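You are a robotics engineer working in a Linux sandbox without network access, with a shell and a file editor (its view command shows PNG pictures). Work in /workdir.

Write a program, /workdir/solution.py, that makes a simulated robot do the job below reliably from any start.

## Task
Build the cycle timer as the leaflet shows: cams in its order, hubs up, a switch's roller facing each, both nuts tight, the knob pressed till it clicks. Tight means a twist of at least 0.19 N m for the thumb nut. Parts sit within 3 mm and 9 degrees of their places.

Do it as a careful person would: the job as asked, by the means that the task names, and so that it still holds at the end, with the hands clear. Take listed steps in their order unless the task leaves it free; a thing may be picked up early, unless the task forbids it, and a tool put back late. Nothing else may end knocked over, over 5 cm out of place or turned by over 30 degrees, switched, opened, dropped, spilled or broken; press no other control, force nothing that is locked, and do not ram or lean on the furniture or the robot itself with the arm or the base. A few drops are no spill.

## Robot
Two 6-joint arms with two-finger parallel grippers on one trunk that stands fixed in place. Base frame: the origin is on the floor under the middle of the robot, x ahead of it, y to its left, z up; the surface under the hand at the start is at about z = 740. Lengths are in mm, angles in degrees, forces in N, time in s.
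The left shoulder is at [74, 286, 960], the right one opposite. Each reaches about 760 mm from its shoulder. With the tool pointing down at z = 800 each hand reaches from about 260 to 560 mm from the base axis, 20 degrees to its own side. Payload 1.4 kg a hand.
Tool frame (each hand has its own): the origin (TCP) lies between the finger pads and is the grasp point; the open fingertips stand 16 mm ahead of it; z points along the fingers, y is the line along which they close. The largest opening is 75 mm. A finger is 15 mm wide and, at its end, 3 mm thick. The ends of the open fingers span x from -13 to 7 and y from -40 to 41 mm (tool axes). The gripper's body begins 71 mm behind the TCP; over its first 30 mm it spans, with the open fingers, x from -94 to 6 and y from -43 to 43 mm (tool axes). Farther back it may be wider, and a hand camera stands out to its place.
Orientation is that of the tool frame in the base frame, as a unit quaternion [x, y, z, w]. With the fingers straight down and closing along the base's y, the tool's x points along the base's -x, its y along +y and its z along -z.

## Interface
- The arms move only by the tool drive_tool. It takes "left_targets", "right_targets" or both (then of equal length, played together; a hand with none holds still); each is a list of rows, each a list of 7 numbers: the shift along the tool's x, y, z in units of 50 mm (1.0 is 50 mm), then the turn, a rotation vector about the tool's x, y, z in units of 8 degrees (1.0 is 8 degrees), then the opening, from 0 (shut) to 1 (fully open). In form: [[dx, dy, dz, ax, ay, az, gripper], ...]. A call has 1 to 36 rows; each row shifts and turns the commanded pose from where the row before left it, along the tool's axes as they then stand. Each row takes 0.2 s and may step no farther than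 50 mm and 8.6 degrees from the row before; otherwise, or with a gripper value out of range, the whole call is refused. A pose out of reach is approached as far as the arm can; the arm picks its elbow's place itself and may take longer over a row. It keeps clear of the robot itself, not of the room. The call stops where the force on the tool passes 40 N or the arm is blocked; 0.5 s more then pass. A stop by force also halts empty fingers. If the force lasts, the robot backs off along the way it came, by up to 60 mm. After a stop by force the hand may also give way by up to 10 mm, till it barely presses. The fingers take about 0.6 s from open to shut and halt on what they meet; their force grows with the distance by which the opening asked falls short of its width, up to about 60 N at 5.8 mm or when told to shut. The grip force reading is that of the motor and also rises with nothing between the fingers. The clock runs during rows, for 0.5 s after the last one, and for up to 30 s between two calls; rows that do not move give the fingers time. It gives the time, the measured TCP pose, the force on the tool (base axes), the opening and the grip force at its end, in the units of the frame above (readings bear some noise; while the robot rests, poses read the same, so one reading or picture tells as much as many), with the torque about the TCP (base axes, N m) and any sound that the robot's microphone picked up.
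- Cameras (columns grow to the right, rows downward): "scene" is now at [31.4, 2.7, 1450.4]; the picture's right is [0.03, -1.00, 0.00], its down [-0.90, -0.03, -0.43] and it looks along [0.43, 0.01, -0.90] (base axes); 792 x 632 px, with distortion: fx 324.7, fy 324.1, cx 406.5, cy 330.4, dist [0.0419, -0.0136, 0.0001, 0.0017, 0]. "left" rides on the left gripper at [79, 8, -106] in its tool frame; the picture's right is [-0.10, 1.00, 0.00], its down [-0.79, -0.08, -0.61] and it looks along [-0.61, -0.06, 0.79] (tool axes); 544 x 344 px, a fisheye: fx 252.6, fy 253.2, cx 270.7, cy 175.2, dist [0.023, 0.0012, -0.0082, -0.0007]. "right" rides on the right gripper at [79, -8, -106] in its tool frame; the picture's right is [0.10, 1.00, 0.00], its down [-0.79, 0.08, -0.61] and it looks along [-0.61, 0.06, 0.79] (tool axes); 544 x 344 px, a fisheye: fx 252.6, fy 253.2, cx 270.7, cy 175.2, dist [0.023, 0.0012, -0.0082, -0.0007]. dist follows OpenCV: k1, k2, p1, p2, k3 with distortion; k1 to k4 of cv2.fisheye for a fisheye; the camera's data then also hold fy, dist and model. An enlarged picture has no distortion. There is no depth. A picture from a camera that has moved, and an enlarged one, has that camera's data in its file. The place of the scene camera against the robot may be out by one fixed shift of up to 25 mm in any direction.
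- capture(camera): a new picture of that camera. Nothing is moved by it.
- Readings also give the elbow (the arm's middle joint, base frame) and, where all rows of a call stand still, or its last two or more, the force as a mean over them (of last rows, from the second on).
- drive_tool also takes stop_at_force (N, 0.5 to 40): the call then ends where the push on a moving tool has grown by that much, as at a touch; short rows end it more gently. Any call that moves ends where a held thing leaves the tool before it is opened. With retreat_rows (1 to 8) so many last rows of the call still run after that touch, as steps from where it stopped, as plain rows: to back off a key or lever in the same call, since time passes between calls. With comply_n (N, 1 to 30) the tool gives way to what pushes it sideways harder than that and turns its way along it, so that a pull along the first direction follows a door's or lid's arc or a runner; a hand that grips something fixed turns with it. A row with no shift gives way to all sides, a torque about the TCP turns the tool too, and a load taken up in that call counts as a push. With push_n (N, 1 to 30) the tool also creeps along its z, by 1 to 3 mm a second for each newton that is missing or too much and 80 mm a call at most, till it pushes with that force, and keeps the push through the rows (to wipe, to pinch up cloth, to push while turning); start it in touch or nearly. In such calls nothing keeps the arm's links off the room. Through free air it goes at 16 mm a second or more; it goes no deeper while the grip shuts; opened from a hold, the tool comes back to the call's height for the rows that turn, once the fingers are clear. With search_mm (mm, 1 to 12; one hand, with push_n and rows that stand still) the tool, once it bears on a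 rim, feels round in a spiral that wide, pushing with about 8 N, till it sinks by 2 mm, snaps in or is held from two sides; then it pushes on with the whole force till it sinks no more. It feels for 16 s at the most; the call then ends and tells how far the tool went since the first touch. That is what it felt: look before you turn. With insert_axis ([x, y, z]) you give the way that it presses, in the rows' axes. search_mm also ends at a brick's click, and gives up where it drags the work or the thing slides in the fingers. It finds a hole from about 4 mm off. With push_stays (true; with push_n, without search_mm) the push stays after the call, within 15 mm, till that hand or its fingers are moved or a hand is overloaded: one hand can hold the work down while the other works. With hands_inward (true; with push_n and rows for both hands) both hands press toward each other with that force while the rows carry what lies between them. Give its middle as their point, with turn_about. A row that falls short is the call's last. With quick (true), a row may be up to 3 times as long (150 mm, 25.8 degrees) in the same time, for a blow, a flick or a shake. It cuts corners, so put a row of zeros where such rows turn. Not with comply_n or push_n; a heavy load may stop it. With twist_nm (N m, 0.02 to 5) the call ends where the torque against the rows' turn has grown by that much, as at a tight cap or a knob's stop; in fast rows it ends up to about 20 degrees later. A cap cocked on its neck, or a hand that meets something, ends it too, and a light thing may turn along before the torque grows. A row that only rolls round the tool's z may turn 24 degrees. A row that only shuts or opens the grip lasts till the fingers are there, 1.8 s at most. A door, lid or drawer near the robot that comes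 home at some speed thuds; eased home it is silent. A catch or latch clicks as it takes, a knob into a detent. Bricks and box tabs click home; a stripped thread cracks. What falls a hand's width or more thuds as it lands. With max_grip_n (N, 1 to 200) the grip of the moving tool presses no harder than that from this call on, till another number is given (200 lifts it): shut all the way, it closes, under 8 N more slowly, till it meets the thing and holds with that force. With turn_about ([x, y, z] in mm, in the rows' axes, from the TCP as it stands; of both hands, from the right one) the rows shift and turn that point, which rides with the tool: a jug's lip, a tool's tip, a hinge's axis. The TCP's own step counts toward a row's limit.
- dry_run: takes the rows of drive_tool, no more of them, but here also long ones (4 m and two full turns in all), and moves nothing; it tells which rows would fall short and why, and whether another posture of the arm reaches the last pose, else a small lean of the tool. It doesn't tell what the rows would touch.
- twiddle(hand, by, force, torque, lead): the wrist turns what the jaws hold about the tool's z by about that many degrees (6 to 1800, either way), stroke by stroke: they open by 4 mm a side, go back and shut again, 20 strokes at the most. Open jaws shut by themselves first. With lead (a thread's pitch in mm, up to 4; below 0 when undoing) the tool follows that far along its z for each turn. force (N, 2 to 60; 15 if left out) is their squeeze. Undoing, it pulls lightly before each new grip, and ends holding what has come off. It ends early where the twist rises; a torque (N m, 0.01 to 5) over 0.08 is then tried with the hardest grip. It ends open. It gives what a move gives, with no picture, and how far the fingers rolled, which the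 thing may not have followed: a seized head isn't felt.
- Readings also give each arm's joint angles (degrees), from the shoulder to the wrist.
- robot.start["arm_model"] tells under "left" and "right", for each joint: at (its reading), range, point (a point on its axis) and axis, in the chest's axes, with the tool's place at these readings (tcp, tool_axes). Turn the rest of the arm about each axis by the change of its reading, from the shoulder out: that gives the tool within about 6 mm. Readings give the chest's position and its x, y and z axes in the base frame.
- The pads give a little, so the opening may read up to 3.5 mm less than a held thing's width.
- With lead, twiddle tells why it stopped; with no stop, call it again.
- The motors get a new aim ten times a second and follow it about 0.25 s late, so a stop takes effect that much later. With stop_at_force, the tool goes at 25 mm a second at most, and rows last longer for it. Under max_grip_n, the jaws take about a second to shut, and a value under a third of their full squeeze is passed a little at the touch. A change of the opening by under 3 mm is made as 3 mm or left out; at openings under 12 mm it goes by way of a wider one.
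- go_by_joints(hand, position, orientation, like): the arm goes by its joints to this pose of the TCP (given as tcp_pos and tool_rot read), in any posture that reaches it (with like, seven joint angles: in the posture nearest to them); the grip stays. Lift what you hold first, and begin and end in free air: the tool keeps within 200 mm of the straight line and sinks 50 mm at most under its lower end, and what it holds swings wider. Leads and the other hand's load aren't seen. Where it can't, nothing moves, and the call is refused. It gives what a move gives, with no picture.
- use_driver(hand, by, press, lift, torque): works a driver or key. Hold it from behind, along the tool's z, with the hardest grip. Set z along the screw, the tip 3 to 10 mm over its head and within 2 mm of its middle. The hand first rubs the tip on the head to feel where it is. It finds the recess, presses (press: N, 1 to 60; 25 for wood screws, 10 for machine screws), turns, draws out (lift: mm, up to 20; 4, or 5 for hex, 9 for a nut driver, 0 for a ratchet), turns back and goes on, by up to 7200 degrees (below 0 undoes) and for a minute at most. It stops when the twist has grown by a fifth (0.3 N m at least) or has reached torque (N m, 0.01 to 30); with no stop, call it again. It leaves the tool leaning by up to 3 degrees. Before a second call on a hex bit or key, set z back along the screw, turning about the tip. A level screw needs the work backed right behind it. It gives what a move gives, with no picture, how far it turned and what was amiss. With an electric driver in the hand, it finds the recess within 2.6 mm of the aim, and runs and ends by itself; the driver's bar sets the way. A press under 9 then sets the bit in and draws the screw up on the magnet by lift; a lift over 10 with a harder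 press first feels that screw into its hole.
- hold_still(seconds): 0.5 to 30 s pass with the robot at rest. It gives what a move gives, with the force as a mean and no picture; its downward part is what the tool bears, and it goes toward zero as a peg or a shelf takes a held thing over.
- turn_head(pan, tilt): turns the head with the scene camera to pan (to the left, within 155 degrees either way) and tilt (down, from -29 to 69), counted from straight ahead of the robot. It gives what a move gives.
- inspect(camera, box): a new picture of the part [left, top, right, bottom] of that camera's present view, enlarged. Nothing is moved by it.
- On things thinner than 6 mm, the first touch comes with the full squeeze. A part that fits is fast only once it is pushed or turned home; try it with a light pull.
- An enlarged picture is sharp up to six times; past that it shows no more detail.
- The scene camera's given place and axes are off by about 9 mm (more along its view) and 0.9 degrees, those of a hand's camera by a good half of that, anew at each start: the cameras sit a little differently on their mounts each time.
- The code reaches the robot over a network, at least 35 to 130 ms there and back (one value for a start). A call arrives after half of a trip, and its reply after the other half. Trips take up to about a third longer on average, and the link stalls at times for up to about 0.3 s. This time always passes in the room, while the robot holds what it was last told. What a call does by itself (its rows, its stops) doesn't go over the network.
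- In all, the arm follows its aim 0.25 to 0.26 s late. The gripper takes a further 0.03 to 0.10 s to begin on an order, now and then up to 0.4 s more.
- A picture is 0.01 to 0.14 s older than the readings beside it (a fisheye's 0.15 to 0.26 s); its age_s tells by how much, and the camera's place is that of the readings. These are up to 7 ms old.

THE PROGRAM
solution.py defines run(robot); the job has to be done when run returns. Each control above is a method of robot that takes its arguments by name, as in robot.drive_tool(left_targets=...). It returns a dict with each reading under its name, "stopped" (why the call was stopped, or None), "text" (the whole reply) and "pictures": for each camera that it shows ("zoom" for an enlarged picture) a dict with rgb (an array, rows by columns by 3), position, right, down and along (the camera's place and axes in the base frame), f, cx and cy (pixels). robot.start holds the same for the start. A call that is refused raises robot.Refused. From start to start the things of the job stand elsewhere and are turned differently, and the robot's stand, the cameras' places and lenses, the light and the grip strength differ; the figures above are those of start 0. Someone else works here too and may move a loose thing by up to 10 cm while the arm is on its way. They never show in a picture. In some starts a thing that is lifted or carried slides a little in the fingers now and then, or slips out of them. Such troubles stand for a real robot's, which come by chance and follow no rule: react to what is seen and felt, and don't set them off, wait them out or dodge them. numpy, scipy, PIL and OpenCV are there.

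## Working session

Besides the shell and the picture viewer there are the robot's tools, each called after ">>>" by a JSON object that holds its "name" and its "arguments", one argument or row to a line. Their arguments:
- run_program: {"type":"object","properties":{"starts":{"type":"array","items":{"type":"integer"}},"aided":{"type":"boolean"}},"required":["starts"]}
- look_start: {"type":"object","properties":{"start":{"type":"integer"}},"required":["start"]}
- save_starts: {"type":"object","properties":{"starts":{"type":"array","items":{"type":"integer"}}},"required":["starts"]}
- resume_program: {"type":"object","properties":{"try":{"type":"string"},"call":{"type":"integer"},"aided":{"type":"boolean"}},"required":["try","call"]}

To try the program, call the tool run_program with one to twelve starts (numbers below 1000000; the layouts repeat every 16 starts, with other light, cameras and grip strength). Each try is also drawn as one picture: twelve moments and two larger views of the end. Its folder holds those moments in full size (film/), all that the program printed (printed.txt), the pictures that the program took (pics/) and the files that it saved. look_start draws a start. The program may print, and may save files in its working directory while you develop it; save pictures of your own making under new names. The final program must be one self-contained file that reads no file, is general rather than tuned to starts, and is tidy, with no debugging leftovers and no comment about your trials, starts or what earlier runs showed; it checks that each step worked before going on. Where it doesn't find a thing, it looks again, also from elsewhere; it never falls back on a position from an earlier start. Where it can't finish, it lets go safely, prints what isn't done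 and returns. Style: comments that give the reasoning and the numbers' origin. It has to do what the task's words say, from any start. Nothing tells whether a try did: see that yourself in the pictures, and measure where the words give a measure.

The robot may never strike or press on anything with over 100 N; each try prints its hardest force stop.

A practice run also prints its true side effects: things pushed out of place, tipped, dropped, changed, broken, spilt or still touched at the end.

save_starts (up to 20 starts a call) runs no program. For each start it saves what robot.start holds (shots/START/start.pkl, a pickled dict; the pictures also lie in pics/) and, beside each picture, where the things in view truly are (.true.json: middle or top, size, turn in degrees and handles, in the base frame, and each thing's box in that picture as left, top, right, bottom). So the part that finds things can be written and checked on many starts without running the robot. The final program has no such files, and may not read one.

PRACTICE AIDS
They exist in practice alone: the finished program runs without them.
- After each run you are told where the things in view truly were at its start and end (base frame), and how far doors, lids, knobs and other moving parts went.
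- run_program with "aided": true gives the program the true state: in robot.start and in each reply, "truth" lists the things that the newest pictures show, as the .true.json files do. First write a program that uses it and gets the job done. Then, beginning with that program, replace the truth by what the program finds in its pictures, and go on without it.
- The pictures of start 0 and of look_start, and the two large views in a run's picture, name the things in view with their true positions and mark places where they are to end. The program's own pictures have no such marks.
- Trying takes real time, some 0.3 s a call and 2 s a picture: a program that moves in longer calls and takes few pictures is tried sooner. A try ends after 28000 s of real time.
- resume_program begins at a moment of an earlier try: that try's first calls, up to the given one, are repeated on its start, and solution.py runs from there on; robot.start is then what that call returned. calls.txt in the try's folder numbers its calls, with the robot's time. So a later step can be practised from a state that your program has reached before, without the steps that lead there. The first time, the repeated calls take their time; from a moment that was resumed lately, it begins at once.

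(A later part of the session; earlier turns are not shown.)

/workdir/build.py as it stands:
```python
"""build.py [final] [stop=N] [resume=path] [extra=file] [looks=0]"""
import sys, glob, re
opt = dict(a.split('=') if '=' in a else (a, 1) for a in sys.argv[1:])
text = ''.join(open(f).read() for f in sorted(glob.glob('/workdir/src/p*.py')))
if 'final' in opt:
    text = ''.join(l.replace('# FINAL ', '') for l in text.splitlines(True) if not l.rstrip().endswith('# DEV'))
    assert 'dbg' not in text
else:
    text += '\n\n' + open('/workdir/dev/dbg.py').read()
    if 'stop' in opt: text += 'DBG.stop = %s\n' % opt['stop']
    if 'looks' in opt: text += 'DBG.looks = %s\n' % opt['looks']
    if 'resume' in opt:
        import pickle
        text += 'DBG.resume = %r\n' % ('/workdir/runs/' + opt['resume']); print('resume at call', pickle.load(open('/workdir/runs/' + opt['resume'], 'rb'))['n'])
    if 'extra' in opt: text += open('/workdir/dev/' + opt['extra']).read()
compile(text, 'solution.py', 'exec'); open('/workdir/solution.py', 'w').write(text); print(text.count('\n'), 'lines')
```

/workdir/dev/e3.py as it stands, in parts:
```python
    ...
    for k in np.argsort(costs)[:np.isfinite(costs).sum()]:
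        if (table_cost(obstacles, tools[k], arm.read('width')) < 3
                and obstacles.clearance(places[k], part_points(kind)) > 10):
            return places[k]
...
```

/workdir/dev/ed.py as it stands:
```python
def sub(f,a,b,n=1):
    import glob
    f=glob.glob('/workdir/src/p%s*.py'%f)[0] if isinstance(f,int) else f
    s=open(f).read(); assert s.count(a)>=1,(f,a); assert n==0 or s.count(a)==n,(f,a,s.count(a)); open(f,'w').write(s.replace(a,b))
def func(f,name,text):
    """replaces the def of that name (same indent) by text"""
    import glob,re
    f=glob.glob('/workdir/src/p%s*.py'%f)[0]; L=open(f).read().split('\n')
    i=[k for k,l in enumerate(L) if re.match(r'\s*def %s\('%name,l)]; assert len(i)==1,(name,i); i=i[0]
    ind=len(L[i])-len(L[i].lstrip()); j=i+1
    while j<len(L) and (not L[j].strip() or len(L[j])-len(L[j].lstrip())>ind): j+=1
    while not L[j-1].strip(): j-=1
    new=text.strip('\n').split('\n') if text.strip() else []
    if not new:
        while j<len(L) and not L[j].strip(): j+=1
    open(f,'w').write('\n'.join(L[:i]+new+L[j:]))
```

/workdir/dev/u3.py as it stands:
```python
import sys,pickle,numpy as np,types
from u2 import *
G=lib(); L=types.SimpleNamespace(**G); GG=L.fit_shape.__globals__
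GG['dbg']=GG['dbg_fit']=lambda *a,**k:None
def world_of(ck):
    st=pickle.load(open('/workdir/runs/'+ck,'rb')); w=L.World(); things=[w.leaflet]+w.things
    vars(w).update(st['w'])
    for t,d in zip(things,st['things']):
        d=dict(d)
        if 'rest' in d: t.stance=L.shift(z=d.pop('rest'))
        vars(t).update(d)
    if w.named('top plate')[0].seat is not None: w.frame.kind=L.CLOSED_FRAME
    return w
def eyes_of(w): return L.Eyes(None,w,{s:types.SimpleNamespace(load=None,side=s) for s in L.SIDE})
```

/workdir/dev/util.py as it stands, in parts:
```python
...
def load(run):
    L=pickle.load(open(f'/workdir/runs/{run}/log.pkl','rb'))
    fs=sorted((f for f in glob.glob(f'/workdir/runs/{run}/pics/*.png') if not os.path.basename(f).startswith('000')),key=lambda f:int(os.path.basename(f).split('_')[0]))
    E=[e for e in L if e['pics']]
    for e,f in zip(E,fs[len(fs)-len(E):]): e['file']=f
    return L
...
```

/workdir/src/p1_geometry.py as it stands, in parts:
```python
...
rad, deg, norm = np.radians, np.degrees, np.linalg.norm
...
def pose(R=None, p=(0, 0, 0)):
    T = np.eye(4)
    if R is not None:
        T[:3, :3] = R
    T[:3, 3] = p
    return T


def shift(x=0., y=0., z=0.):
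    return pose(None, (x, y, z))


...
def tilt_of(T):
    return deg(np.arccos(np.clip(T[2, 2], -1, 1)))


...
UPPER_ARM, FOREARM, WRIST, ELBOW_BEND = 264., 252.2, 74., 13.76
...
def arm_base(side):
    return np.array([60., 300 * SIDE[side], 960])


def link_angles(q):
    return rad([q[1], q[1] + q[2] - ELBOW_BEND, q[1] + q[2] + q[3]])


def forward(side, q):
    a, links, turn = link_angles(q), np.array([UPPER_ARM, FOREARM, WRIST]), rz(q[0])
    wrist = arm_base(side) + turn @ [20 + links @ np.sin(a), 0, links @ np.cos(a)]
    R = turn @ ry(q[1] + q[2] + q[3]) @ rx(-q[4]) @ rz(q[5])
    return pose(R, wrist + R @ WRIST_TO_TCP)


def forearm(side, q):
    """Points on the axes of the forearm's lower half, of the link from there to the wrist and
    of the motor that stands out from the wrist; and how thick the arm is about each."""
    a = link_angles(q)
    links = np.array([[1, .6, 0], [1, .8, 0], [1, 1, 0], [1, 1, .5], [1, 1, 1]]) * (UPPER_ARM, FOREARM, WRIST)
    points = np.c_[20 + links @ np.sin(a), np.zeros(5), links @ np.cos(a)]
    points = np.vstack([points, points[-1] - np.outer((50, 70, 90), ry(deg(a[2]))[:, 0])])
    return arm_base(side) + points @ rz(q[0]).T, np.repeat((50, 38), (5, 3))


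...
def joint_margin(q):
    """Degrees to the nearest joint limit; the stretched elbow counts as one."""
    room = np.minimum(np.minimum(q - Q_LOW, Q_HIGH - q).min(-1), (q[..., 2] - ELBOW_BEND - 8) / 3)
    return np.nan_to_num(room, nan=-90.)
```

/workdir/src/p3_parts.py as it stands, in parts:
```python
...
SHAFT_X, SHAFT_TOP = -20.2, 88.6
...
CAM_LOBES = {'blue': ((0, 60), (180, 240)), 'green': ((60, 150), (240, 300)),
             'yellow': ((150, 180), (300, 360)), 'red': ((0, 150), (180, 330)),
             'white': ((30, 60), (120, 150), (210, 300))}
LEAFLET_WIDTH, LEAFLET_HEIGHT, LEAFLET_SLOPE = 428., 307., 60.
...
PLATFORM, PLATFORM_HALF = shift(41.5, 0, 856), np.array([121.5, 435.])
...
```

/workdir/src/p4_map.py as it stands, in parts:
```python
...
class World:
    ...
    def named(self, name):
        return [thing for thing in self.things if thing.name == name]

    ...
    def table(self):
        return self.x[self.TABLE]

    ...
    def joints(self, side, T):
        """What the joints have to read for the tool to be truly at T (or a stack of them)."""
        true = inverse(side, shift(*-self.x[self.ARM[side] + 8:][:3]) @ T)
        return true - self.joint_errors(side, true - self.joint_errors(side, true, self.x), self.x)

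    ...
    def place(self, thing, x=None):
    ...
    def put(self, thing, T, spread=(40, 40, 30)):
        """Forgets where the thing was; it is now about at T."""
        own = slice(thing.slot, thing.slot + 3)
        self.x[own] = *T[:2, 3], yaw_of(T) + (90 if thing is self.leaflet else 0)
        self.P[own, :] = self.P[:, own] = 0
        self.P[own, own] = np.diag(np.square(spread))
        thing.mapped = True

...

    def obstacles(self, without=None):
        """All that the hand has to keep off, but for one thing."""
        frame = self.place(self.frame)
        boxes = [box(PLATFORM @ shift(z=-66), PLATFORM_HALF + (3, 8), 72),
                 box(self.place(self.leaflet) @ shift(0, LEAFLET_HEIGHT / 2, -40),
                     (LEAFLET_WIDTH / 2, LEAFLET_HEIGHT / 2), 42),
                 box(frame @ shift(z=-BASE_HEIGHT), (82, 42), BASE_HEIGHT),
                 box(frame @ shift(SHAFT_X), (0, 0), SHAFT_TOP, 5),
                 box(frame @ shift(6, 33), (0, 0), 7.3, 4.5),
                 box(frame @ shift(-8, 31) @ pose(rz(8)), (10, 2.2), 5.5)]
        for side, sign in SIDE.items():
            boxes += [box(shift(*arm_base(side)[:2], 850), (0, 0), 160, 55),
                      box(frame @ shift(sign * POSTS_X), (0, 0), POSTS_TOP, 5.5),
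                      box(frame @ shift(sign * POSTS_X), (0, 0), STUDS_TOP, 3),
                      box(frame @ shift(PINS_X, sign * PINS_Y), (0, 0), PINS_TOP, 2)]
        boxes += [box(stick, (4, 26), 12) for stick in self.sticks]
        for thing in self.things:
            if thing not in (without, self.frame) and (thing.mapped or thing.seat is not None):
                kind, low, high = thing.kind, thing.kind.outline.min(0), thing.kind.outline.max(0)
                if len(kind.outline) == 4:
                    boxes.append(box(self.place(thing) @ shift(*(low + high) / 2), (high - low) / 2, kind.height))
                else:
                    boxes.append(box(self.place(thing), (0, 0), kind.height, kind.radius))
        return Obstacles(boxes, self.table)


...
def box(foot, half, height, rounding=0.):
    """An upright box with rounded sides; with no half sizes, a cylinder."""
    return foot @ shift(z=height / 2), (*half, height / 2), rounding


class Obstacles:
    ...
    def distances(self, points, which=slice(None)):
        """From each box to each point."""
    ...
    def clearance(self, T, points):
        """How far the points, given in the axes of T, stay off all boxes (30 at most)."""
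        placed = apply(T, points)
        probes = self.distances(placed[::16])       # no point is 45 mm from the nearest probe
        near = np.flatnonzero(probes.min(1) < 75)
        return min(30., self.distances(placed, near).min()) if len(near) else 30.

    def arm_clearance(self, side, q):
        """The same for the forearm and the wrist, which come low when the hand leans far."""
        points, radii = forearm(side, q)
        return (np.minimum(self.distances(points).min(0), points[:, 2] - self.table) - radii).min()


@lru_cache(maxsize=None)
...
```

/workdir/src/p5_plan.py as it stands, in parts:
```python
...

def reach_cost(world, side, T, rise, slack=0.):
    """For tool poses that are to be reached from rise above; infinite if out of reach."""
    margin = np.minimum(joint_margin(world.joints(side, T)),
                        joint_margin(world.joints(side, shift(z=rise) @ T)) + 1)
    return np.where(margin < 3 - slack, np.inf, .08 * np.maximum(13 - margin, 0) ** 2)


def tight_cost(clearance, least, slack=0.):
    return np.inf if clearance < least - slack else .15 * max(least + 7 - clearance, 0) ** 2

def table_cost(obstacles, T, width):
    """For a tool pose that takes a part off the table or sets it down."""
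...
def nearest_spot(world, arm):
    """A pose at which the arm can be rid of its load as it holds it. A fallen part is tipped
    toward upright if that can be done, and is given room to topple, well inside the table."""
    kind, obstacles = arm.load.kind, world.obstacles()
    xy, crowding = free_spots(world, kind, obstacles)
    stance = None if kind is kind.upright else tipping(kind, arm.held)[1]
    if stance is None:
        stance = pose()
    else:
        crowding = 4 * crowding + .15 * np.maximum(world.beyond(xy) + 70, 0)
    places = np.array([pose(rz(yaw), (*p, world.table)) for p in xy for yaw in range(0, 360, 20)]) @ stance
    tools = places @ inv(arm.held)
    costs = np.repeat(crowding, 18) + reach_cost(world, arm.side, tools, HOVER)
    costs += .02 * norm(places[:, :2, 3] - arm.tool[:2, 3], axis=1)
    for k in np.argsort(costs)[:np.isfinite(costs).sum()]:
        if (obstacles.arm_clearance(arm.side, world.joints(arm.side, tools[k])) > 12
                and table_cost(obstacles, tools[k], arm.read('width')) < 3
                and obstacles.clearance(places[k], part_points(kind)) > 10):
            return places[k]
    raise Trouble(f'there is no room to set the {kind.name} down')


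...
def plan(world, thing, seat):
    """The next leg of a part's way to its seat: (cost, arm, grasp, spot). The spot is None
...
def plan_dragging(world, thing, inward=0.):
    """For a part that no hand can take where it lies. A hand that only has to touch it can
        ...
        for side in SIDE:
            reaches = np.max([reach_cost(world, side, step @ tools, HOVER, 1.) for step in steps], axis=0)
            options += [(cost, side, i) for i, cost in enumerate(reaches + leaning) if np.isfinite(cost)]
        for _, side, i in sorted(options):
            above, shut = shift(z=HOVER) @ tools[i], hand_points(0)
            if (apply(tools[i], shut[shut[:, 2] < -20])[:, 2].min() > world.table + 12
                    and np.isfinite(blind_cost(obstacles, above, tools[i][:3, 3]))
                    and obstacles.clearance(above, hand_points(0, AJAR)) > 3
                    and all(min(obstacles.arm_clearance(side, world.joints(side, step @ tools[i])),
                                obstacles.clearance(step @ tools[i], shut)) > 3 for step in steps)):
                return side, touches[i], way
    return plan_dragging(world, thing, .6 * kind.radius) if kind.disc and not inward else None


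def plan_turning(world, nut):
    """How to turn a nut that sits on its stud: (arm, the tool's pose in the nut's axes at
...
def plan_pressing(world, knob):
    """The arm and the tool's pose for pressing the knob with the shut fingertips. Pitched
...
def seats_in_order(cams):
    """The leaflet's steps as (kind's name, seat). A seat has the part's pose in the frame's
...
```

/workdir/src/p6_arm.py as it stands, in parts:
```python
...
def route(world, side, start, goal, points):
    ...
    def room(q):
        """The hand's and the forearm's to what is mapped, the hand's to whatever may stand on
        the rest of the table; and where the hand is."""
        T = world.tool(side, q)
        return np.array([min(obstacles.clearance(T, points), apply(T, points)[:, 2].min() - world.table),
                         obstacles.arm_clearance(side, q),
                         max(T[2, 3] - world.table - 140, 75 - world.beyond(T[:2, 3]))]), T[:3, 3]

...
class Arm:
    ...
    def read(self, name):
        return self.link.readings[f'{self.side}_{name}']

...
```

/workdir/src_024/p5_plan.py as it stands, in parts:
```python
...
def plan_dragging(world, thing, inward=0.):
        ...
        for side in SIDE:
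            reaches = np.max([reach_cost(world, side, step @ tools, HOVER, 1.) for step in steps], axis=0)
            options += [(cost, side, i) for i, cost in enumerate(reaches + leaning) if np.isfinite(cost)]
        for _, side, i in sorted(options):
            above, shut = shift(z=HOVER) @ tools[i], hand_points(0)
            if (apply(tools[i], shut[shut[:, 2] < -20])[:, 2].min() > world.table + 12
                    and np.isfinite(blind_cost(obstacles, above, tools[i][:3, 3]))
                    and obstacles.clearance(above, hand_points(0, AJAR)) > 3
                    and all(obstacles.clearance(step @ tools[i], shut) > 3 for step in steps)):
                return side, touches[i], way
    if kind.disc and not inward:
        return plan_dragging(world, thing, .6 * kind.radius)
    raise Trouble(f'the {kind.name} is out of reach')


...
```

```bash
cd /workdir/dev; python3 - <<'E'
from ed import *
func(1,'forearm','''def forearm(side, q):
    """Points on the axes of the forearm's lower half, of the link from there to the wrist and
    of the motor that stands out from the wrist at right angles."""
    a = (link_angles(q.T)[[0, 1, 2, 2]].T - (0, 0, 0, np.pi / 2))
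    shares = np.array([[1, .7, 0, 0], [1, 1, 0, 0], [1, 1, .5, 0], [1, 1, 1, 0], [1, 1, 1, .5], [1, 1, 1, 1]])
    links, turn = (shares * (UPPER_ARM, FOREARM, WRIST, 80)).T, rad(q[..., :1])
    out = 20 + np.sin(a) @ links
    return arm_base(side) + np.stack([out * np.cos(turn), out * np.sin(turn), np.cos(a) @ links], -1)
''')
sub(1,"a = (link_angles(q.T)[[0, 1, 2, 2]].T - (0, 0, 0, np.pi / 2))","a = link_angles(q.T)[[0, 1, 2, 2]].T - (0, 0, 0, np.pi / 2)")
sub(4,'''

    def arm_clearance(self, side, q):
        """The same for the forearm and the wrist, which come low when the hand leans far."""
        points, radii = forearm(side, q)
        return (np.minimum(self.distances(points).min(0), points[:, 2] - self.table) - radii).min()''','')
sub(4,'''    def obstacles(self, without=None):
        """All that the hand has to keep off, but for one thing."""
        frame = self.place(self.frame)
        boxes = [box(PLATFORM @ shift(z=-66), PLATFORM_HALF + (3, 8), 72),
                 box(self.place(self.leaflet) @ shift(0, LEAFLET_HEIGHT / 2, -40),
                     (LEAFLET_WIDTH / 2, LEAFLET_HEIGHT / 2), 42),
                 box(frame''','''    def furniture(self):
        return [box(PLATFORM @ shift(z=-66), PLATFORM_HALF + (3, 8), 72),
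                box(self.place(self.leaflet) @ shift(0, LEAFLET_HEIGHT / 2, -40),
                    (LEAFLET_WIDTH / 2, LEAFLET_HEIGHT / 2), 42)]

    def arm_room(self, side, q):
        """How far the forearm and the wrist, 45 mm in radius, stay off what is tall and off the
        parts on the table. They come low when the hand leans far."""
        points = forearm(side, q)
        tall = Obstacles(self.furniture() + [box(self.place(self.frame), (60, 0), SHAFT_TOP, 18)], self.table)
        gaps = tall.distances(points.reshape(-1, 3)).min(0).reshape(points.shape[:-1])
        return np.minimum(gaps, points[..., 2] - self.table - 22).min(-1) - 45

    def obstacles(self, without=None):
        """All that the hand has to keep off, but for one thing."""
        frame = self.place(self.frame)
        boxes = [*self.furniture(),
                 box(frame''')
sub(6,"obstacles.arm_clearance(side, q)","world.arm_room(side, q)")
func(5,'reach_cost','''def reach_cost(world, side, T, rise, slack=0.):
    """For tool poses that are to be reached from rise above; infinite if out of reach.
    Two millimetres of room for the arm count as much as a degree for a joint."""
    q = world.joints(side, T)
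    margin = np.array(np.minimum(joint_margin(q), joint_margin(world.joints(side, shift(z=rise) @ T)) + 1))
    reached = margin > 0
    margin[reached] = np.minimum(margin[reached], 3 + world.arm_room(side, q[reached]) / 2)
    return np.where(margin < 3 - slack, np.inf, .08 * np.maximum(13 - margin, 0) ** 2)
''')
sub(5,'''        if (obstacles.arm_clearance(arm.side, world.joints(arm.side, tools[k])) > 12
                and table_cost(obstacles, tools[k], arm.read('width')) < 3
''','''        if (table_cost(obstacles, tools[k], arm.read('width')) < 3
''')
sub(5,'''                    and all(min(obstacles.arm_clearance(side, world.joints(side, step @ tools[i])),
                                obstacles.clearance(step @ tools[i], shut)) > 3 for step in steps)):''','''                    and all(obstacles.clearance(step @ tools[i], shut) > 3 for step in steps)):''')
E
cd ..; python3 build.py looks=0; cd dev; cat > t59.py <<'E'
from u3 import *
import glob,os
for run in sorted(glob.glob('/workdir/runs/02[46]_*')):
    run=os.path.basename(run)
    try: w=world_of(run+'/ck01.pkl')
    except Exception: w=world_of(run+'/ck00.pkl')
    j=np.load('/workdir/runs/'+run+'/joints.npy'); out=[]
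    for r in j:
        side='left' if r[1]>0 else 'right'
        out.append((round(w.arm_room(side,r[2:8])),int(r[0])))
    out.sort(); print(run,[o for o in out[:60:4] if o[0]<20])
T=L.forward('left',np.array([0,30,90,50,0,0.])); print(L.reach_cost(w,'left',T,30), L.reach_cost(w,'left',L.shift(900)@T,30), L.reach_cost(w,'left',np.array([L.shift(900)@T]*2),30))
E
python3 t59.py; grep -l "plan(" t*.py | tail -5
```

```text
2748 lines
024_start48 [(0, 496)]
024_start50 [(-2, 33), (16, 199)]
024_start51 [(18, 66)]
024_start53 [(13, 437), (15, 485)]
024_start54 [(19, 269)]
024_start55 []
024_start56 [(13, 78)]
024_start57 [(14, 260), (18, 474)]
024_start58 []
024_start61 []
024_start62 [(10, 935), (15, 138), (16, 933), (18, 297)]
024_start63 []
026_start0 [(-48, 96), (-5, 56), (16, 55)]
026_start1 [(-15, 289), (10, 144), (16, 44)]
026_start10 [(-25, 307), (3, 306)]
026_start13 [(-29, 200), (13, 79)]
026_start2 [(-9, 86), (9, 251), (17, 256)]
026_start3 [(19, 200)]
026_start4 [(-3, 199), (-1, 239), (2, 39), (8, 177), (15, 86)]
026_start5 [(-4, 193), (-3, 330), (4, 273), (5, 205), (6, 250), (8, 249), (10, 241), (14, 342), (16, 317)]
026_start6 [(-12, 101)]
026_start7 [(-13, 38), (14, 105)]
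026_start8 [(-20, 89), (3, 259), (13, 39)]
026_start9 []
0.0 inf [inf inf]
t20.py
```

```bash
cd /workdir/dev; cat t20.py; grep -E "^ *49[0-7] " ../runs/024_start48/dbg.txt | cut -c1-170 | head -8
```

```text
from u2 import *
G=lib('p1','p2','p3','p4','p5'); globals().update(G)
LAY=pickle.load(open('layouts.pkl','rb'))
LEAF={0:(590,105,28),1:(659,111,8),2:(677,-47,-26),3:(647,136,4),4:(725,120,2),5:(693,120,1),6:(587,147,1),7:(616,153,-2),8:(624,172,-3),9:(632,81,-4),10:(660,235,11),11:(514,426,46),12:(700,100,0),13:(593,81,10),14:(545,241,31),15:(655,83,4)}
for n in map(int,sys.argv[1:]):
    t0=time.time(); w=World(); w.found_at=[]
    for t in LAY[n]:
        th=next(x for x in w.named(NAME.get(t['name'],t['name'])) if not x.mapped); W=pose(rz(t['yaw']),[*t['centre'][:2],740])
        w.put(th,W@shift(3) if th.name=='switch' else W); w.found_at.append(t['centre'][:2])
        if th.name=='top plate': w.sticks=[W@shift(36),W@shift(-36)]
    w.put(w.leaflet,leaflet_pose(*LEAF[n],740)); s=''
    for name,seat in seats_in_order([c+' cam' for c in CAM_LOBES]):
        c=[x for x in w.named(name) if x.mapped and x.seat is None]
        if not c:
            if name!='thumb nut': continue
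            th=w.named(name)[1]; w.put(th,shift(300,150))
        else: th=min(c,key=lambda x:norm(w.place(x)[:2,3]-[300,150]))
        s+=' '+name[:2]+':'
        for leg in range(4):
            p=plan(w,th,seat)
            if p is None:
                t1=time.time()
                try: side,touch,way=plan_dragging(w,th)
                except Trouble: s+='NONE%s'%w.place(th)[:2,3].round(); break
                s+='DRAG%s%s+%s t%.0f r%.0f '%(side[0],w.place(th)[:2,3].round(),way.round(),180-tilt_of(touch),deg(np.arcsin(touch[2,1]))); w.put(th,shift(*way)@w.place(th)); continue
            s+=p[1][0]+('%d/%d'%p[2].tilt if abs(p[2].tilt[0])>20 or abs(p[2].tilt[1])>5 else '')
            if p[3] is None:
                s+='(%d)'%p[0] if p[0]>20 else ''; break
            w.put(th,p[3]); s+='>'
        th.seat=seat.pose; th.mapped=False
    print(n,'%.0fs'%(time.time()-t0),s)
 490  743.5 grip 32.80 34.00 47.00
 492  744.9 fit load top plate score 0.86 n 313 [-0.45 -1.68  0.34  0.06  0.23 -0.09]
 493  745.9 route (0, 0, 9, 5) 0.00
 497  755.9 plan top plate left cost 5.2 180 (10, 0) [356.4  -74.44] None
```

```bash
cd /workdir/dev; cat > t60.py <<'E'
from u3 import *
import time,os
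globals().update(G)
for run in sys.argv[1:]:
    t0=time.time(); w=world_of(run+'/ck00.pkl'); s=''
    for name,seat in seats_in_order([c+' cam' for c in CAM_LOBES]):
        c=[x for x in w.named(name) if x.mapped and x.seat is None]
        if not c: s+=' MISSING '+name; continue
        th=min(c,key=lambda x:norm(w.place(x)[:2,3]-[300,150]))
        s+=' '+name[:2]+':'
        for leg in range(4):
            p=plan(w,th,seat)
            if p is None:
                d=plan_dragging(w,th)
                if not d: s+='NONE%s'%w.place(th)[:2,3].round(); break
                side,touch,way=d
                s+='DRAG%s%s t%.0f '%(side[0],w.place(th)[:2,3].round(),180-tilt_of(touch)); w.put(th,shift(*way)@w.place(th)); continue
            s+=p[1][0]+('%d/%d'%p[2].tilt if abs(p[2].tilt[0])>20 or abs(p[2].tilt[1])>5 else '')
            if p[3] is None:
                s+='(%d)'%p[0] if p[0]>20 else ''; break
            w.put(th,p[3]); th.stance=pose(); th.relays+=1; s+='>'
        th.seat=seat.pose; th.mapped=False
        if name=='thumb nut': t=plan_turning(w,th); s+='[%s%d]'%(t[0][0],t[2]-t[3])
        if name=='knob': s+=plan_pressing(w,th)[0]
    print(run,int(run.split('start')[1])%16,'%.0fs'%(time.time()-t0),s)
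E
ls -d ../runs/02[12]_*; (python3 t60.py 024_start48 024_start50 024_start51 024_start53 024_start54 024_start55 022_start33 022_start36 > /tmp/a.txt 2>&1 &) ; python3 t60.py 024_start56 024_start57 024_start58 024_start61 024_start62 024_start63 022_start43 015_start12; sleep 20; cat /tmp/a.txt
```

```text
../runs/021_start0
../runs/021_start11
../runs/021_start14
../runs/021_start2
../runs/022_start33
../runs/022_start34
../runs/022_start36
../runs/022_start43
024_start56 8 15s  sp:r ra:l sw:l>l bl:l sw:l gr:l sw:l ye:l sw:r>l re:l sw:r>l wh:l to:r>l th:l[l225] th:l[l225] di:l kn:lleft
024_start57 9 17s  sp:l ra:l sw:l bl:l sw:l gr:l sw:l ye:l sw:r>l re:l sw:r>l wh:l to:r>l th:l[l225] th:l[l225] di:l kn:l38/0>lleft
024_start58 10 14s  sp:r>l ra:l sw:l bl:l sw:l gr:l sw:r>l ye:l sw:l>l re:l sw:r>l wh:l to:r0/9>l th:l[l225] th:l[l225] di:l kn:lleft
024_start61 13 16s  sp:r>l ra:l>l sw:l>l bl:l sw:l>l gr:l sw:l ye:l sw:r>l re:l sw:r>l wh:l to:r>l th:l-28/0[l225] th:l[l225] di:l kn:lleft
024_start62 14 23s  sp:r ra:l sw:r>l bl:l>l sw:l gr:l sw:DRAGr[ 646. -104.] t41 r>l ye:l-28/0>l sw:r>l re:l sw:r>l wh:l to:r>l th:l[l225] th:r[l225] di:l kn:lleft
024_start63 15 13s  sp:l ra:l sw:l bl:l sw:l gr:l sw:l ye:l sw:l re:l sw:r>l wh:l to:r>l th:l[l225] th:r>l[l225] di:l kn:lleft
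022_start43 11 19s  sp:l ra:l-28/0>l sw:l bl:l sw:l gr:l sw:l>l ye:l sw:DRAGl[637.   3.] t31 l>l re:l sw:r>l wh:l to:l30/0 th:l[l225] th:l[l225] di:l-28/0>l kn:lleft
015_start12 12 12s  sp:r38/0>l ra:l sw:l bl:l sw:r>l gr:l sw:l30/0 ye:l sw:r>l re:l30/0>l sw:r>l wh:l to:r>l th:l[l140] th:l[l225] di:l kn:lleft
024_start48 0 17s  sp:r ra:l sw:r bl:r sw:r gr:l sw:r ye:l sw:r re:l sw:DRAGr[ 664. -392.] t36 r wh:l to:r-10/14>l th:l[l225] th:r30/0(20)[r160] di:l-28/0>r kn:lleft
024_start50 2 17s  sp:l ra:l sw:l bl:l30/0>l sw:l gr:l38/0>l sw:r>l ye:l30/0 sw:r>l re:l38/-5>l sw:r>l wh:l>l to:r>l th:l[l225] th:l[l165] di:DRAGl[768. 211.] t53 l kn:l30/0left
024_start51 3 13s  sp:l ra:l sw:l bl:l sw:r>l gr:l sw:r>l ye:l sw:r>l re:l sw:r>l wh:l to:r38/0>l th:l[l225] th:l[l225] di:l kn:lleft
024_start53 5 15s  sp:l ra:l sw:l bl:l sw:l gr:l sw:l ye:l sw:r>l re:l38/0>l sw:r>l wh:l38/0>l to:r>l th:l[l225] th:l[l225] di:l kn:lleft
024_start54 6 15s  sp:r ra:l sw:l bl:l sw:l gr:l sw:l ye:l sw:l re:l sw:r>l wh:l to:l th:l[l230] th:l[l225] di:l kn:l30/0left
024_start55 7 15s  sp:r>l ra:l sw:l bl:l sw:r>l gr:l sw:l ye:l sw:r>l re:l sw:r38/-5>l wh:l to:r>l th:l[l225] th:l[l225] di:l kn:lleft
022_start33 1 12s  sp:l ra:l sw:l>l bl:l sw:l gr:l sw:l ye:l sw:r>l re:l sw:r>l wh:l to:r0/-14>l th:l[l225] th:l30/0[l225] di:l kn:lleft
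022_start36 4 11s  sp:l ra:l sw:l bl:l sw:l gr:l30/0 sw:l ye:l38/0>l sw:r>l re:l sw:r>l wh:l38/5>l to:r-10/-14>l th:l[l155] th:l[l225] di:l kn:lleft
```

```bash
cd /workdir; cat src/p3_parts.py
```

```text
# ---------------------------------------------------------------------------- the kit
# All sizes were measured in close pictures. A part's origin is on its underside, and its
# x axis points at the flat of its D hole (a switch's: away from its roller), so every
# part ends up turned like the frame. The frame's origin is on top of its base, and its x
# axis runs from the shaft to the pins.

SHAFT_X, SHAFT_TOP = -20.2, 88.6
PINS_X, PINS_Y, PINS_TOP = 27., 11., 64.
POSTS_X, POSTS_TOP, STUDS_TOP = 68., 64.5, 78.2
BASE_HEIGHT, LAYER = 30., 11.
CAM_LOBES = {'blue': ((0, 60), (180, 240)), 'green': ((60, 150), (240, 300)),
             'yellow': ((150, 180), (300, 360)), 'red': ((0, 150), (180, 330)),
             'white': ((30, 60), (120, 150), (210, 300))}
LEAFLET_WIDTH, LEAFLET_HEIGHT, LEAFLET_SLOPE = 428., 307., 60.
# The top of the platform that the robot's arms stand on; it can overhang the table.
PLATFORM, PLATFORM_HALF = shift(41.5, 0, 856), np.array([121.5, 435.])


def frame_shape(closed=False):
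    """Once the top plate is on, it hides much of the frame and has to stand in for that."""
    shape = Shape(0., 2.)
    shape.block(rect(-82, 82, -42, 42), -2, 0, foot=0)      # the base is a lid on a smaller box
    shape.edge(level(rect(-78, 78, -38, 38), -BASE_HEIGHT), True, .5)
    shape.prism(rect(-78, 78, -38, 38), -BASE_HEIGHT, -2)
    if closed:
        shape.block(rect(-78, 78, -17, 17), POSTS_TOP, POSTS_TOP + 3)
    for side in (-1, 1):
        shape.rod(5.5, 0, POSTS_TOP, (side * POSTS_X, 0))
        shape.rod(3., POSTS_TOP, STUDS_TOP, (side * POSTS_X, 0), top=.5, foot=0)
        shape.rod(1.95, 0, PINS_TOP - 4, (PINS_X, side * PINS_Y), top=0, foot=0)
        for end in (-1, 1):
            shape.circle(4.2, .3, (73. * end, 33. * side), .5)
    axis = (SHAFT_X, 0)
    section = arc(5., 60, 300, 10, axis)
    shape.limb(5., 0, 84, axis, 60, 300)
    for corner in section[[0, -1]]:
        shape.edge([[*corner, 0], [*corner, 84]], weight=.7)
    shape.lump(np.vstack([level(section, 0), level(section, 84),
                          level(arc(2.7, count=8, at=axis), SHAFT_TOP)]))
    shape.circle(2.7, SHAFT_TOP, axis, .5)
    shape.rod(4.45, 0, 7.3, (6., 33.))      # the pawl's post and arm
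    shape.block(np.array([[-18, 27.5], [1, 30.25], [1, 34.45], [-18, 31.7]]), 1, 5.5, foot=0)
    return shape


def d_hole(z, shape=None):
    shape = shape or Shape(z)
    rim = level(arc(5.52, 60, 300, 9), z)
    shape.edge(rim, gap=.8)
    shape.edge(rim[[-1, 0]], gap=.5)
    return shape


def cam_outline(lobes):
    """For each lobe its own outline, with ramps of 5 degrees, and the valley after it."""
    pieces = []
    for (start, end), (after, _) in zip(lobes, lobes[1:] + ((lobes[0][0] + 360, 0),)):
        pieces.append(np.vstack([arc(18.65, start, start, 1),
                                 arc(22.15, start + 5, end - 5, (end - start) // 5),
                                 arc(18.65, end, end, 1)]))
        pieces.append(arc(18.65, end, after, (after - end) // 5 + 1)[1:-1])
    return pieces


def cam_shape(lobes):
    shape, pieces = Shape(8.), cam_outline(lobes)
    shape.edge(level(np.vstack(pieces), 8), True)
    shape.edge(level(np.vstack(pieces), 0), True, .6)
    for lobe, (start, end), (after, _) in zip(pieces[::2], lobes, lobes[1:] + lobes[:1]):
        shape.prism(lobe, 0, 8)
        shape.limb(22.15, 0, 8, start=start + 5, end=end - 5)
        shape.limb(18.65, 0, 8, start=end, end=end + (after - end) % 360)
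        for corner in lobe[[1, -2]]:
            shape.edge([[*corner, 0], [*corner, 8]], weight=.7)
    shape.prism(arc(18.65, count=24), 0, 8)
    shape.rod(10., 8, LAYER)
    return d_hole(0, d_hole(LAYER, shape))


def ratchet_shape():
    shape = Shape(8., .9)
    teeth = np.vstack([arc(radius, a + lag, a + lag, 1)
                       for a in range(0, 360, 10) for radius, lag in ((25., 0), (23.4, 6.7))])
    shape.edge(level(teeth, 8), True)
    shape.edge(level(teeth, 0), True, .6)
    shape.prism(arc(24., count=24), 0, 8)
    return d_hole(0, d_hole(8, shape))


def dial_shape():
    shape = Shape(8.)
    shape.rod(26., 0, 8)
    return d_hole(0, d_hole(8, shape))


def pinned_shape(height):
    """The spacer, and the body of a switch: 18 by 36, but their edges are rounded off."""
    shape = Shape(height)
    shape.block(rect(-8.9, 8.9, -17.9, 17.9), 0, height)
    for y, z in product((-PINS_Y, PINS_Y), (0, height)):
        shape.circle(2.55, z, (0, y), gap=.8)
    return shape


def switch_shape():
    shape = pinned_shape(LAYER)
    for y in (-11, 0, 11):
        terminal = rect(9, 18, y - 3.1, y + 3.1)
        shape.edge(level(terminal, 6.1))
        shape.prism(terminal, 5.3, 6.1)
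    shape.rod(2.65, 1.8, 8.2, (-21., -6.), foot=.7)
    lever = np.array([[-9.5, 15], [-19, -4]])
    shape.edge(level(lever, 8.5), weight=.3)
    shape.prism(np.vstack([lever - (.4, 0), lever + (.4, 0)]), 2.5, 8.5)
    return shape


def plate_shape():
    shape = Shape(3., 2.)
    shape.block(rect(-78, 78, -17, 17), 0, 3)
    for x, radius in ((-POSTS_X, 3.55), (POSTS_X, 3.55), (SHAFT_X, 5.7)):
        shape.circle(radius, 3, (x, 0), gap=.8)
    return shape


def nut_shape():
    shape = Shape(17., .8)
    shape.rod(12.32, 7, 17, foot=.8)
    shape.rod(6.9, 0, 7, top=.5)
    shape.circle(3.24, 17, gap=.5)
    shape.circle(4.1, 0, gap=.5)
    return shape


def knob_shape():
    shape = Shape(20.4, .8)
    shape.rod(12.66, 0, 18.4, top=.6, foot=1)
    shape.circle(10.86, 20.4, weight=.4)
    shape.circle(6.4, 0, gap=.5)
    shape.lump(np.vstack([level(arc(12.66, count=24), 18.4), level(arc(10.86, count=24), 20.4)]))
    return shape


def leaflet_shape():
    """The board's rim, the panels' grid and the large drawing from above. The board lies
    in the x, y plane as one reads it, with the origin at the middle of its foot."""
    shape = Shape(0., 6.)
    shape.edge(level(rect(-LEAFLET_WIDTH / 2, LEAFLET_WIDTH / 2, 0, LEAFLET_HEIGHT), 0), True)
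    shape.edge(level(rect(54, 192, 11, 81), 0), True, 2.)
    shape.edge(level(rect(58, 188, 31, 60), 0), True)
    for y in (96.5, 186, 275):
        shape.edge([[-205, y, 0], [205, y, 0]], weight=.4)
    return shape


@lru_cache(maxsize=None)
def fingers_shape(width):
    """The fingers in tool axes: wedges whose backs run up at about 45 degrees. The edges
    are those that the hand's own camera sees against the table."""
    shape = Shape(0., 1.5)
    for side in (1, -1):
        def placed(corners):
            return (np.array(corners, float) + (0, width / 2, 0)) * (1, side, 1)
        front = [[7, 2.85, 15.8], [6.8, 7.75, -11.1], [7, 19.7, -40], [7, 25, -66]]
        back = [[-5.7, 0, 16], [-26.3, .4, -10], [-48.8, 2.4, -33], [-94, 3, -56]]
        shape.edge(placed(front[:3]))
        shape.edge(placed([[7, 2.4, 16], [7, .5, 16]]), weight=2., gap=.4)
        shape.edge(placed([[6, 0, 16]] + back[:3]))
        for i in range(3):
            inner = [[7, 0, front[i][2]], [7, 0, front[i + 1][2]]]
            shape.lump(placed(front[i:i + 2] + back[i:i + 2] + inner))
    return shape


class Kind:
    """What is known of a kind of part before it is seen."""

    def __init__(self, name, shape, outline, height, face, colour, *, count=1, rest=0., repeats=360,
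                 key=None, disc=False, rough=None, waist=3., grips_every=15, falls=()):
        self.name, self.shape, self.outline, self.height = name, shape, outline, height
        self.face = face            # points on its top that show its colour
        self.colour = colour        # logs of red/green, blue/green and brightness, less the table's
        self.count = count
        self.rest = rest            # the height of its origin over the table
        self.repeats = repeats      # the turn after which it fits again; 0 if round
        self.key = key              # its hole for the shaft
        self.disc = disc            # whether only the hole tells how it is turned
        self.rough = rough or (shape, repeats)      # a plainer shape for the first search
        self.waist = waist          # the height at which the pads hold it
        self.grips_every = grips_every      # the turn from one way to grip it to the next
        self.radius = norm(outline, axis=1).max()
        self.least_score = .4       # of a close fit
        self.scale = 1. if self.radius < 50 else .4     # pixels to the mm in a search
        self.upright, self.lie = self, pose()
        self.lies = [self] + [self.fallen(*fall) for fall in falls]

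    def fallen(self, tilt, balance):
        """The kind as it lies when it has tipped over by tilt; it is then found and gripped
        like a kind of its own. Let go at less tilt than balance, it falls on toward upright."""
        lying, tipped = copy(self), pose(ry(tilt)) @ shift(z=-self.waist)
        low, high = (extreme(apply(tipped, self.shape.points), 0) for extreme in (np.min, np.max))
        lie = lying.lie = shift(z=-low[2]) @ tipped
        lying.height, lying.waist, lying.balance = high[2] - low[2], -low[2], balance
        lying.shape = MovedShape(self.shape, lie, lying.height)
        lying.face = apply(lie, level(self.face[:, :2], self.waist + 1))
        if tilt == 180:
            lying.outline = self.outline * (-1, 1)
            lying.rough = MovedShape(self.rough[0], lie, lying.height), self.rough[1]
            lying.key = self.key and MovedShape(d_hole(0), lie, lying.height)
        else:
            lying.outline = rect(low[0], high[0], low[1], high[1])
            lying.rough, lying.repeats, lying.grips_every = (lying.shape, 360), 360, 180
        return lying


def make_kinds():
    def ring(radius, z):
        return level(arc(radius, count=24), z)

    def discs(*rods):
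        shape = Shape(8.)
        for rod in rods:
            shape.rod(*rod)
        return shape, 0
    strip = np.array([[x, y] for x in (-5, 5) for y in range(-15, 16, 3)])
    tints = {'blue': (-.6, .7, -.5), 'green': (-.8, -.45, -.55), 'yellow': (.08, -1., -.25),
             'red': (1., 0, -.65), 'white': (-.05, .13, .2)}
    any_cam = discs((18.65, 0, 8), (10., 8, LAYER))
    any_cam[0].circle(22., 8)
    shaft_hole = Shape(3.)
    shaft_hole.circle(5.7, 3, (SHAFT_X, 0), gap=.8)
    flat = [(180, 68)]      # on its edge, a flat part balances at a tilt of 77 degrees or more
    kinds = [Kind(name + ' cam', cam_shape(lobes), np.vstack(cam_outline(lobes)), LAYER, ring(15, 8),
                  tints[name], key=d_hole(LAYER), rough=any_cam, falls=flat) for name, lobes in CAM_LOBES.items()]
    kinds += [
        Kind('frame', frame_shape(), rect(-82, 82, -42, 42), SHAFT_TOP,
             level(strip * (12, 2), 0), (-.08, .14, -.15), rest=BASE_HEIGHT),
        Kind('ratchet wheel', ratchet_shape(), arc(25.), 8., ring(15, 8), (-.08, .17, -.4),
             key=d_hole(8), disc=True, rough=discs((24.2, 0, 8)), falls=flat),
        Kind('dial', dial_shape(), arc(26.), 8., ring(10, 8), (-.03, .02, .15),
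             key=d_hole(8), disc=True, rough=discs((26., 0, 8)), falls=flat),
        Kind('spacer', pinned_shape(8.), rect(-9, 9, -18, 18), 8., level(strip, 8),
             (.43, -.42, -.55), repeats=180, grips_every=90, falls=[(90, 45)]),
        Kind('switch', switch_shape(), rect(-24, 18, -18, 18), LAYER, level(strip, LAYER),
             (-.06, .16, -1.2), count=5, rough=(pinned_shape(LAYER), 180), grips_every=180, falls=flat),
        Kind('top plate', plate_shape(), rect(-78, 78, -17, 17), 3.,
             level(strip[:, ::-1] * (4, 2), 3), (.07, -.44, -.3), key=shaft_hole, grips_every=180,
             rest=12.),     # it lies on two sticks
        Kind('thumb nut', nut_shape(), arc(12.3), 17., ring(8, 17), (.12, -.66, -.4), count=2, repeats=0,
             waist=12., falls=[(52, 10), (90, 22), (180, 110)]),        # at 52 it leans on its collar
        Kind('knob', knob_shape(), arc(12.7), 20.4, ring(7, 20.4), (-.06, .14, -1.3),
             repeats=0, waist=10., falls=[(90, 30), (180, 110)])]
    return {kind.name: kind for kind in kinds}


KINDS = make_kinds()
CLOSED_FRAME = copy(KINDS['frame'])
CLOSED_FRAME.shape = frame_shape(closed=True)


# ---------------------------------------------------------------------------- recognising

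def colour_misfit(kind, T, view):
    """How far the colour at T is from the kind's; up to 1 is usual. Each point is compared
    with the table just beside it, which takes out the light's cast and any shadow's edge."""
    bearing = kind.face[:, :2] / norm(kind.face[:, :2], axis=1)[:, None]
    beside = level(bearing * ((bearing @ kind.outline.T).max(1)[:, None] + 10), -kind.rest)
    uv = view.pixels(apply(T, np.stack([kind.face, beside])))
    own, table = sample(view.rgb, uv)[:, view.inside(uv, 0).all(0)] + 8.
    if len(own) < 5:
        return np.inf
    c = np.log(own / table)
    seen = np.median([c[:, 0] - c[:, 1], c[:, 2] - c[:, 1], c.mean(1)], axis=1)
    tint = .14 + .3 * norm(kind.colour[:2])
    return norm((seen - kind.colour) / (tint, tint, .45 + .3 * abs(kind.colour[2])))


def turns(kind, repeats, within=180., pixels=3.):
    """Yaws to try, spaced so that the rim moves by so many pixels of the search."""
    step = deg(pixels / kind.scale / kind.radius)
    count = int(min(within, repeats / 2) / step)
    return np.arange(-count, count + 1) * step


def round_search_scale(kind):
    """Coarse enough to blur a disc's teeth into a circle."""
    return .55 if kind.disc else kind.scale


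def recognise_disc(kind, T, view, radius, turn, screens, leeway):
    """The rim gives a disc's place and the hole its turn. From afar the ratchet's rim is a
    plain circle; close up its teeth, which repeat every 10 degrees, fix it better."""
    plain = kind.rough[0]
    rims = [fit_shape(plain, place, view, screens, leeway, 3.)
            for _, place in best_places(plain, T, view, radius, [0.], round_search_scale(kind), 2)]
    rims += [fit_shape(kind.shape, place, view, screens, leeway, 1.5)
             for _, place in best_places(kind.shape, T, view, radius, np.arange(-4, 5, 2.), 1.5, 1)]
    rim = max(rims, key=lambda fit: fit.score)
    keys = [fit_shape(kind.key, start, view, screens, (.4, .4, .2, .2, .2, 8), .7) for _, start
            in best_places(kind.key, rim.T, view, 1., np.arange(-turn, turn + 1, 4.), 4.)]
    place = max(keys, key=lambda fit: fit.score).T
    place[:3, 3] = rim.T[:3, 3]
    fit = max((fit_shape(kind.shape, place @ pose(rz(lag)), view, screens, leeway, .8)
               for lag in (0, -3.3, 3.3)), key=lambda fit: fit.score)
    fit.score = max(fit.score, rim.score)
    return fit


def right_way_round(kind, fit, view, screens, leeway, doubt=0.):
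    """The plate and two of the cams look the same after half a turn, but for the shaft's hole.
    The other way round has to be better by doubt."""
    def merit(fit):
        return fit.score + fit_shape(kind.key, fit.T, view, screens, [.3] * 6, .5).score
    turned = fit_shape(kind.shape, fit.T @ pose(rz(180)), view, screens, leeway, 1.5)
    return turned if merit(turned) > merit(fit) + doubt else fit


def recognise(kind, T, view, radius, turn=180., screens=(), leeway=(5, 5, 8, 2, 2, 6)):
    """The best fit of the kind within radius and turn of T."""
    if kind.disc:
        return recognise_disc(kind, T, view, radius, turn, screens, leeway)
    places = best_places(kind.shape, T, view, radius, turns(kind, kind.repeats, turn), 1.5 * kind.scale)
    fit = max((fit_shape(kind.shape, start, view, screens, leeway, 2.5 / kind.scale)
               for match, start in places if match >= min(.6 * places[0][0], places[0][0])),
              key=lambda fit: fit.score)
    return right_way_round(kind, fit, view, screens, leeway) if kind.key and turn > 90 else fit


def recognise_blindly(kind, T, view, screens):
    """For a camera whose pose is still off by centimetres and degrees."""
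    leeway = (5, 5, 60, 7, 7, 6)
    fit = max((recognise(kind, pose(T[:3, :3], farther * T[:3, 3]), view, 80., 14., screens, leeway)
               for farther in np.arange(.82, 1.2, .045)), key=lambda fit: fit.score)
    return nudge(kind.shape, fit, view, screens, leeway, [2.5] * 6)


def face_belies(kind, T, view):
    """Whether the dial or the knob shows another side than it would at T. Their outlines
    hardly tell; but only the dial's top bears words, whose strokes darken a quarter of a
    ring, and only the knob's underside has a dark bore in its middle."""
    def grey(T, radii, count):
        rings = np.vstack([level(arc(radius, count=count), kind.upright.height) for radius in radii])
        return sample(view.rgb, view.pixels(apply(T, rings))[None]).mean(2) + 3
    top = T @ kind.lie
    shows_top = inv(top)[2, 3] - kind.upright.height > .15 * norm(T[:3, 3])
    if kind.name == 'dial':
        ring = grey(T, [18.5], 400)
        paper = cv2.morphologyEx(ring, cv2.MORPH_CLOSE, np.ones((1, 11)))
        return shows_top != (np.mean(ring < .75 * paper) > .1)
    middle, ring = (np.percentile(grey(top, radii, 32), 10) for radii in ([1, 2.5, 4], [8.5]))
    return kind.name == 'knob' and shows_top and middle < .8 * ring


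def evidence(kind, fit, view):
    """What speaks for one way that a part may lie. Unlike the score it grows with the edges
    explained; some three in ten are found by chance."""
    return (fit.score - .3 - .3 * face_belies(kind, fit.T, view)) * fit.count


def recognise_fallen(kind, T, view, radius, screens):
    """A part that has fallen may rest on or against something, higher and less level than T."""
    leeway = (5, 5, 8, 1.5, 1.5, 6)
    fit = recognise(kind, T, view, radius, 180., screens, leeway)
    if .2 < fit.score < .7:
        propped = nudge(kind.shape, fit, view, screens, (5, 5, 15, 6, 6, 6), (2, 2, 2, 5, 5, 3))
        if propped.score > fit.score + .08 and tilt_of(inv(T) @ propped.T) < 25:
            fit = propped
    if kind.repeats and not kind.upright.repeats:       # a round part on its side: which end is which?
        turned = fit_shape(kind.shape, fit.T @ pose(rz(180)), view, screens, leeway, 2.5)
        fit = max(fit, turned, key=lambda fit: evidence(kind, fit, view))
    return fit


def spot_parts(view, patch, half, sought, screens=(), ignore=lambda kind, T: False):
    """All that looks like what is sought on a square of the table about patch (a pose in the
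    camera's axes), as (merit, kind, fit). Sought are (kind, height, whether it has fallen)."""
    found, peaks = [], {}
    for kind, rest, fallen in sought:
        shape, repeats = kind.rough
        if (shape, rest) not in peaks:
            peaks[shape, rest] = best_places(shape, patch @ shift(z=rest), view, half,
                                             turns(kind, repeats, pixels=4.5), round_search_scale(kind),
                                             16 if kind.radius < 50 else 3, 25.)
        likely = [T for match, T in peaks[shape, rest]
                  if match > .15 and not ignore(kind, T) and colour_misfit(kind, T, view) < 1.5]
        for T in likely[:2 if fallen else kind.count + 2]:
            if fallen:
                fit = recognise_fallen(kind, T, view, 5 / kind.scale, screens)
            else:
                fit = recognise(kind, T, view, 5 / kind.scale, 180., screens, (5, 5, 8, 1, 1, 6))
            misfit = colour_misfit(kind, fit.T, view)
            whole = len(kind.shape.seen_from(inv(fit.T)[:3, 3])[0])
            # A fit that has to leave its height by a twentieth of its distance is the wrong size.
            lifted = abs((inv(patch) @ fit.T)[2, 3] - rest) / norm(fit.T[:3, 3])
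            if fit.score > .35 and misfit < 1.3 and fit.count > .6 * whole and lifted < .05:
                found.append((fit.score - .15 * misfit, kind, fit))
    return found


def spot_platform(view, camera):
    """The platform's fit in a wide picture from a camera that may be 30 mm off."""
    shape = Shape(0., 8.)
    shape.edge(level(rect(-1, 1, -1, 1) * PLATFORM_HALF, 0), True)
    fit = max((fit_shape(shape, inv(camera) @ PLATFORM @ shift(*offset), view, (), (15, 15, 15, 1, 1, 1), 14.)
               for offset in product((0, -18, 18), repeat=3)), key=lambda fit: fit.score)
    # Its own measures are known to a few millimetres only.
    fit.info = np.linalg.inv(np.linalg.pinv(fit.info) + np.diag(np.square([1.5, 3, 5, .5, .5, .1])))
    return fit


def leaflet_pose(x, y, yaw, table):
    """The board with its foot at x, y, leaning back toward yaw."""
    return pose(rz(yaw - 90) @ rx(LEAFLET_SLOPE), (x, y, table + 1))


def spot_leaflet(view, camera, table):
    """The leaflet's fit in a wide picture. It is the largest patch of print on white; about
    there it is tried at all places and turns, by where it bears ink and where it is blank."""
    grey = view.rgb.min(2).astype(np.float32)
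    size = 2 * int(view.f / 44) + 1
    paper = np.minimum(*(cv2.morphologyEx(grey, cv2.MORPH_CLOSE, np.ones(box))
                         for box in ((size, 1), (1, size))))     # long gaps in a wall are no ink
    ink = (1 - grey / (paper + 1)) * (paper / np.percentile(paper, 98)) ** 2
    busiest = (-50, 200, 0)     # title and icons draw the print's middle up and to the left
    back, middle = inv(camera), apply(leaflet_pose(0, 0, 0, table), busiest)
    grid = level(np.mgrid[300:1200:10, -700:800:10].reshape(2, -1).T, middle[2])
    density = cv2.GaussianBlur(np.clip(ink - .15, 0, .2), (0, 0), view.f / 8)
    centre = grid[np.argmax(sample(density, view.pixels(apply(back, grid))[None]))]
    corners = np.array([[-205.5 + 82.3 * (i % 5), 275 - 89.5 * (i // 5)] for i in range(10)])
    title = np.array([[x, 290] for x in range(-190, -20, 18)])
    rim = np.array([[x, y] for x in (-218, 218) for y in range(30, 300, 45)])
    inked = np.vstack([title, corners + (3, -9), corners[1:7] + (71, -9), corners + (32, -40),
                       [[-50, 30], [-50, 60]]])
    blank = np.vstack([title + (205, 3), rim, corners + (41, -88), [[-108, 50], [25, 50]]])
    marks = level(np.vstack([inked, blank]), 0)

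    def best(yaw, centre, offsets, ink):
        at = leaflet_pose(0, 0, yaw, table)
        at[:3, 3] = centre - at[:3, :3] @ busiest
        seen = sample(ink, view.pixels(apply(back, apply(at, marks) + offsets[:, None])))
        scores = seen[:, :len(inked)].mean(1) - seen[:, len(inked):].mean(1)
        offset = offsets[np.argmax(scores)]
        return scores.max(), yaw, centre + offset, shift(*offset) @ at
    soft, sharp = (np.sqrt(cv2.GaussianBlur(ink, (0, 0), view.f / k) + .02) for k in (130, 260))
    flat = level(np.mgrid[-150:151:6, -150:151:6].reshape(2, -1).T, 0)
    coarse = sorted((best(yaw, centre, flat, soft) for yaw in range(-70, 71, 3)), key=lambda b: -b[0])
    # The camera's own height is uncertain, so the second round also tries up and down.
    around = np.mgrid[-40:41:4, -16:17:4, -32:33:4].reshape(3, -1).T
    fine = [max((best(yaw + turn, centre, around, sharp) for turn in (-1.5, 0, 1.5)), key=lambda b: b[0])
            for _, yaw, centre, _ in coarse[:4]]
    fits = [fit_shape(leaflet_shape(), back @ b[3], view, (), (15, 15, 15, 2, 3, 3), 8.) for b in fine]
    return max(fits, key=lambda fit: fit.score)


def behind_leaflet(point, leaflet):
    """Whether the leaflet hides this point from a camera at the origin."""
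    back = inv(leaflet)
    eye, point = back[:3, 3], apply(back, point)
    x, y, _ = eye + (point - eye) * eye[2] / (eye[2] - point[2])
    return abs(x) < LEAFLET_WIDTH / 2 and 0 < y < LEAFLET_HEIGHT and point[2] < 0


def read_cam_order(view, T):
    """Steps 3 to 7 each show their cam in the top right corner of the panel. Gives the
    cams' names from the bottom up, or None if the colours leave a doubt."""
    spot = level(np.vstack([arc(2.5, count=8), arc(5., count=16)]) * (1, .6), 0)
    tints = []
    for step in range(3, 8):
        row, column = divmod(step - 1, 5)
        icon = T @ shift(-135.5 + 82.3 * column, 266 - 89.7 * row)
        own, paper = view.colours(apply(icon, spot)), view.colours(apply(icon, spot + (-55, -16, 0)))
        if min(len(own), len(paper)) < len(spot):
            return None
        c = np.log((np.median(own, 0) + 8) / (np.percentile(paper, 80, axis=0) + 8))
        tints.append([c[0] - c[1], c[2] - c[1]])
    printed = {'blue': (-.55, .7), 'green': (-.75, -.55), 'yellow': (.25, -1.1), 'red': (1.1, 0.),
               'white': (0., -.05)}
    orders = sorted((norm(np.array(tints) - [printed[name] for name in order]), order)
                    for order in permutations(printed))
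    if orders[0][0] > .8 * orders[1][0]:
        return None
    return [name + ' cam' for name in orders[0][1]]
```

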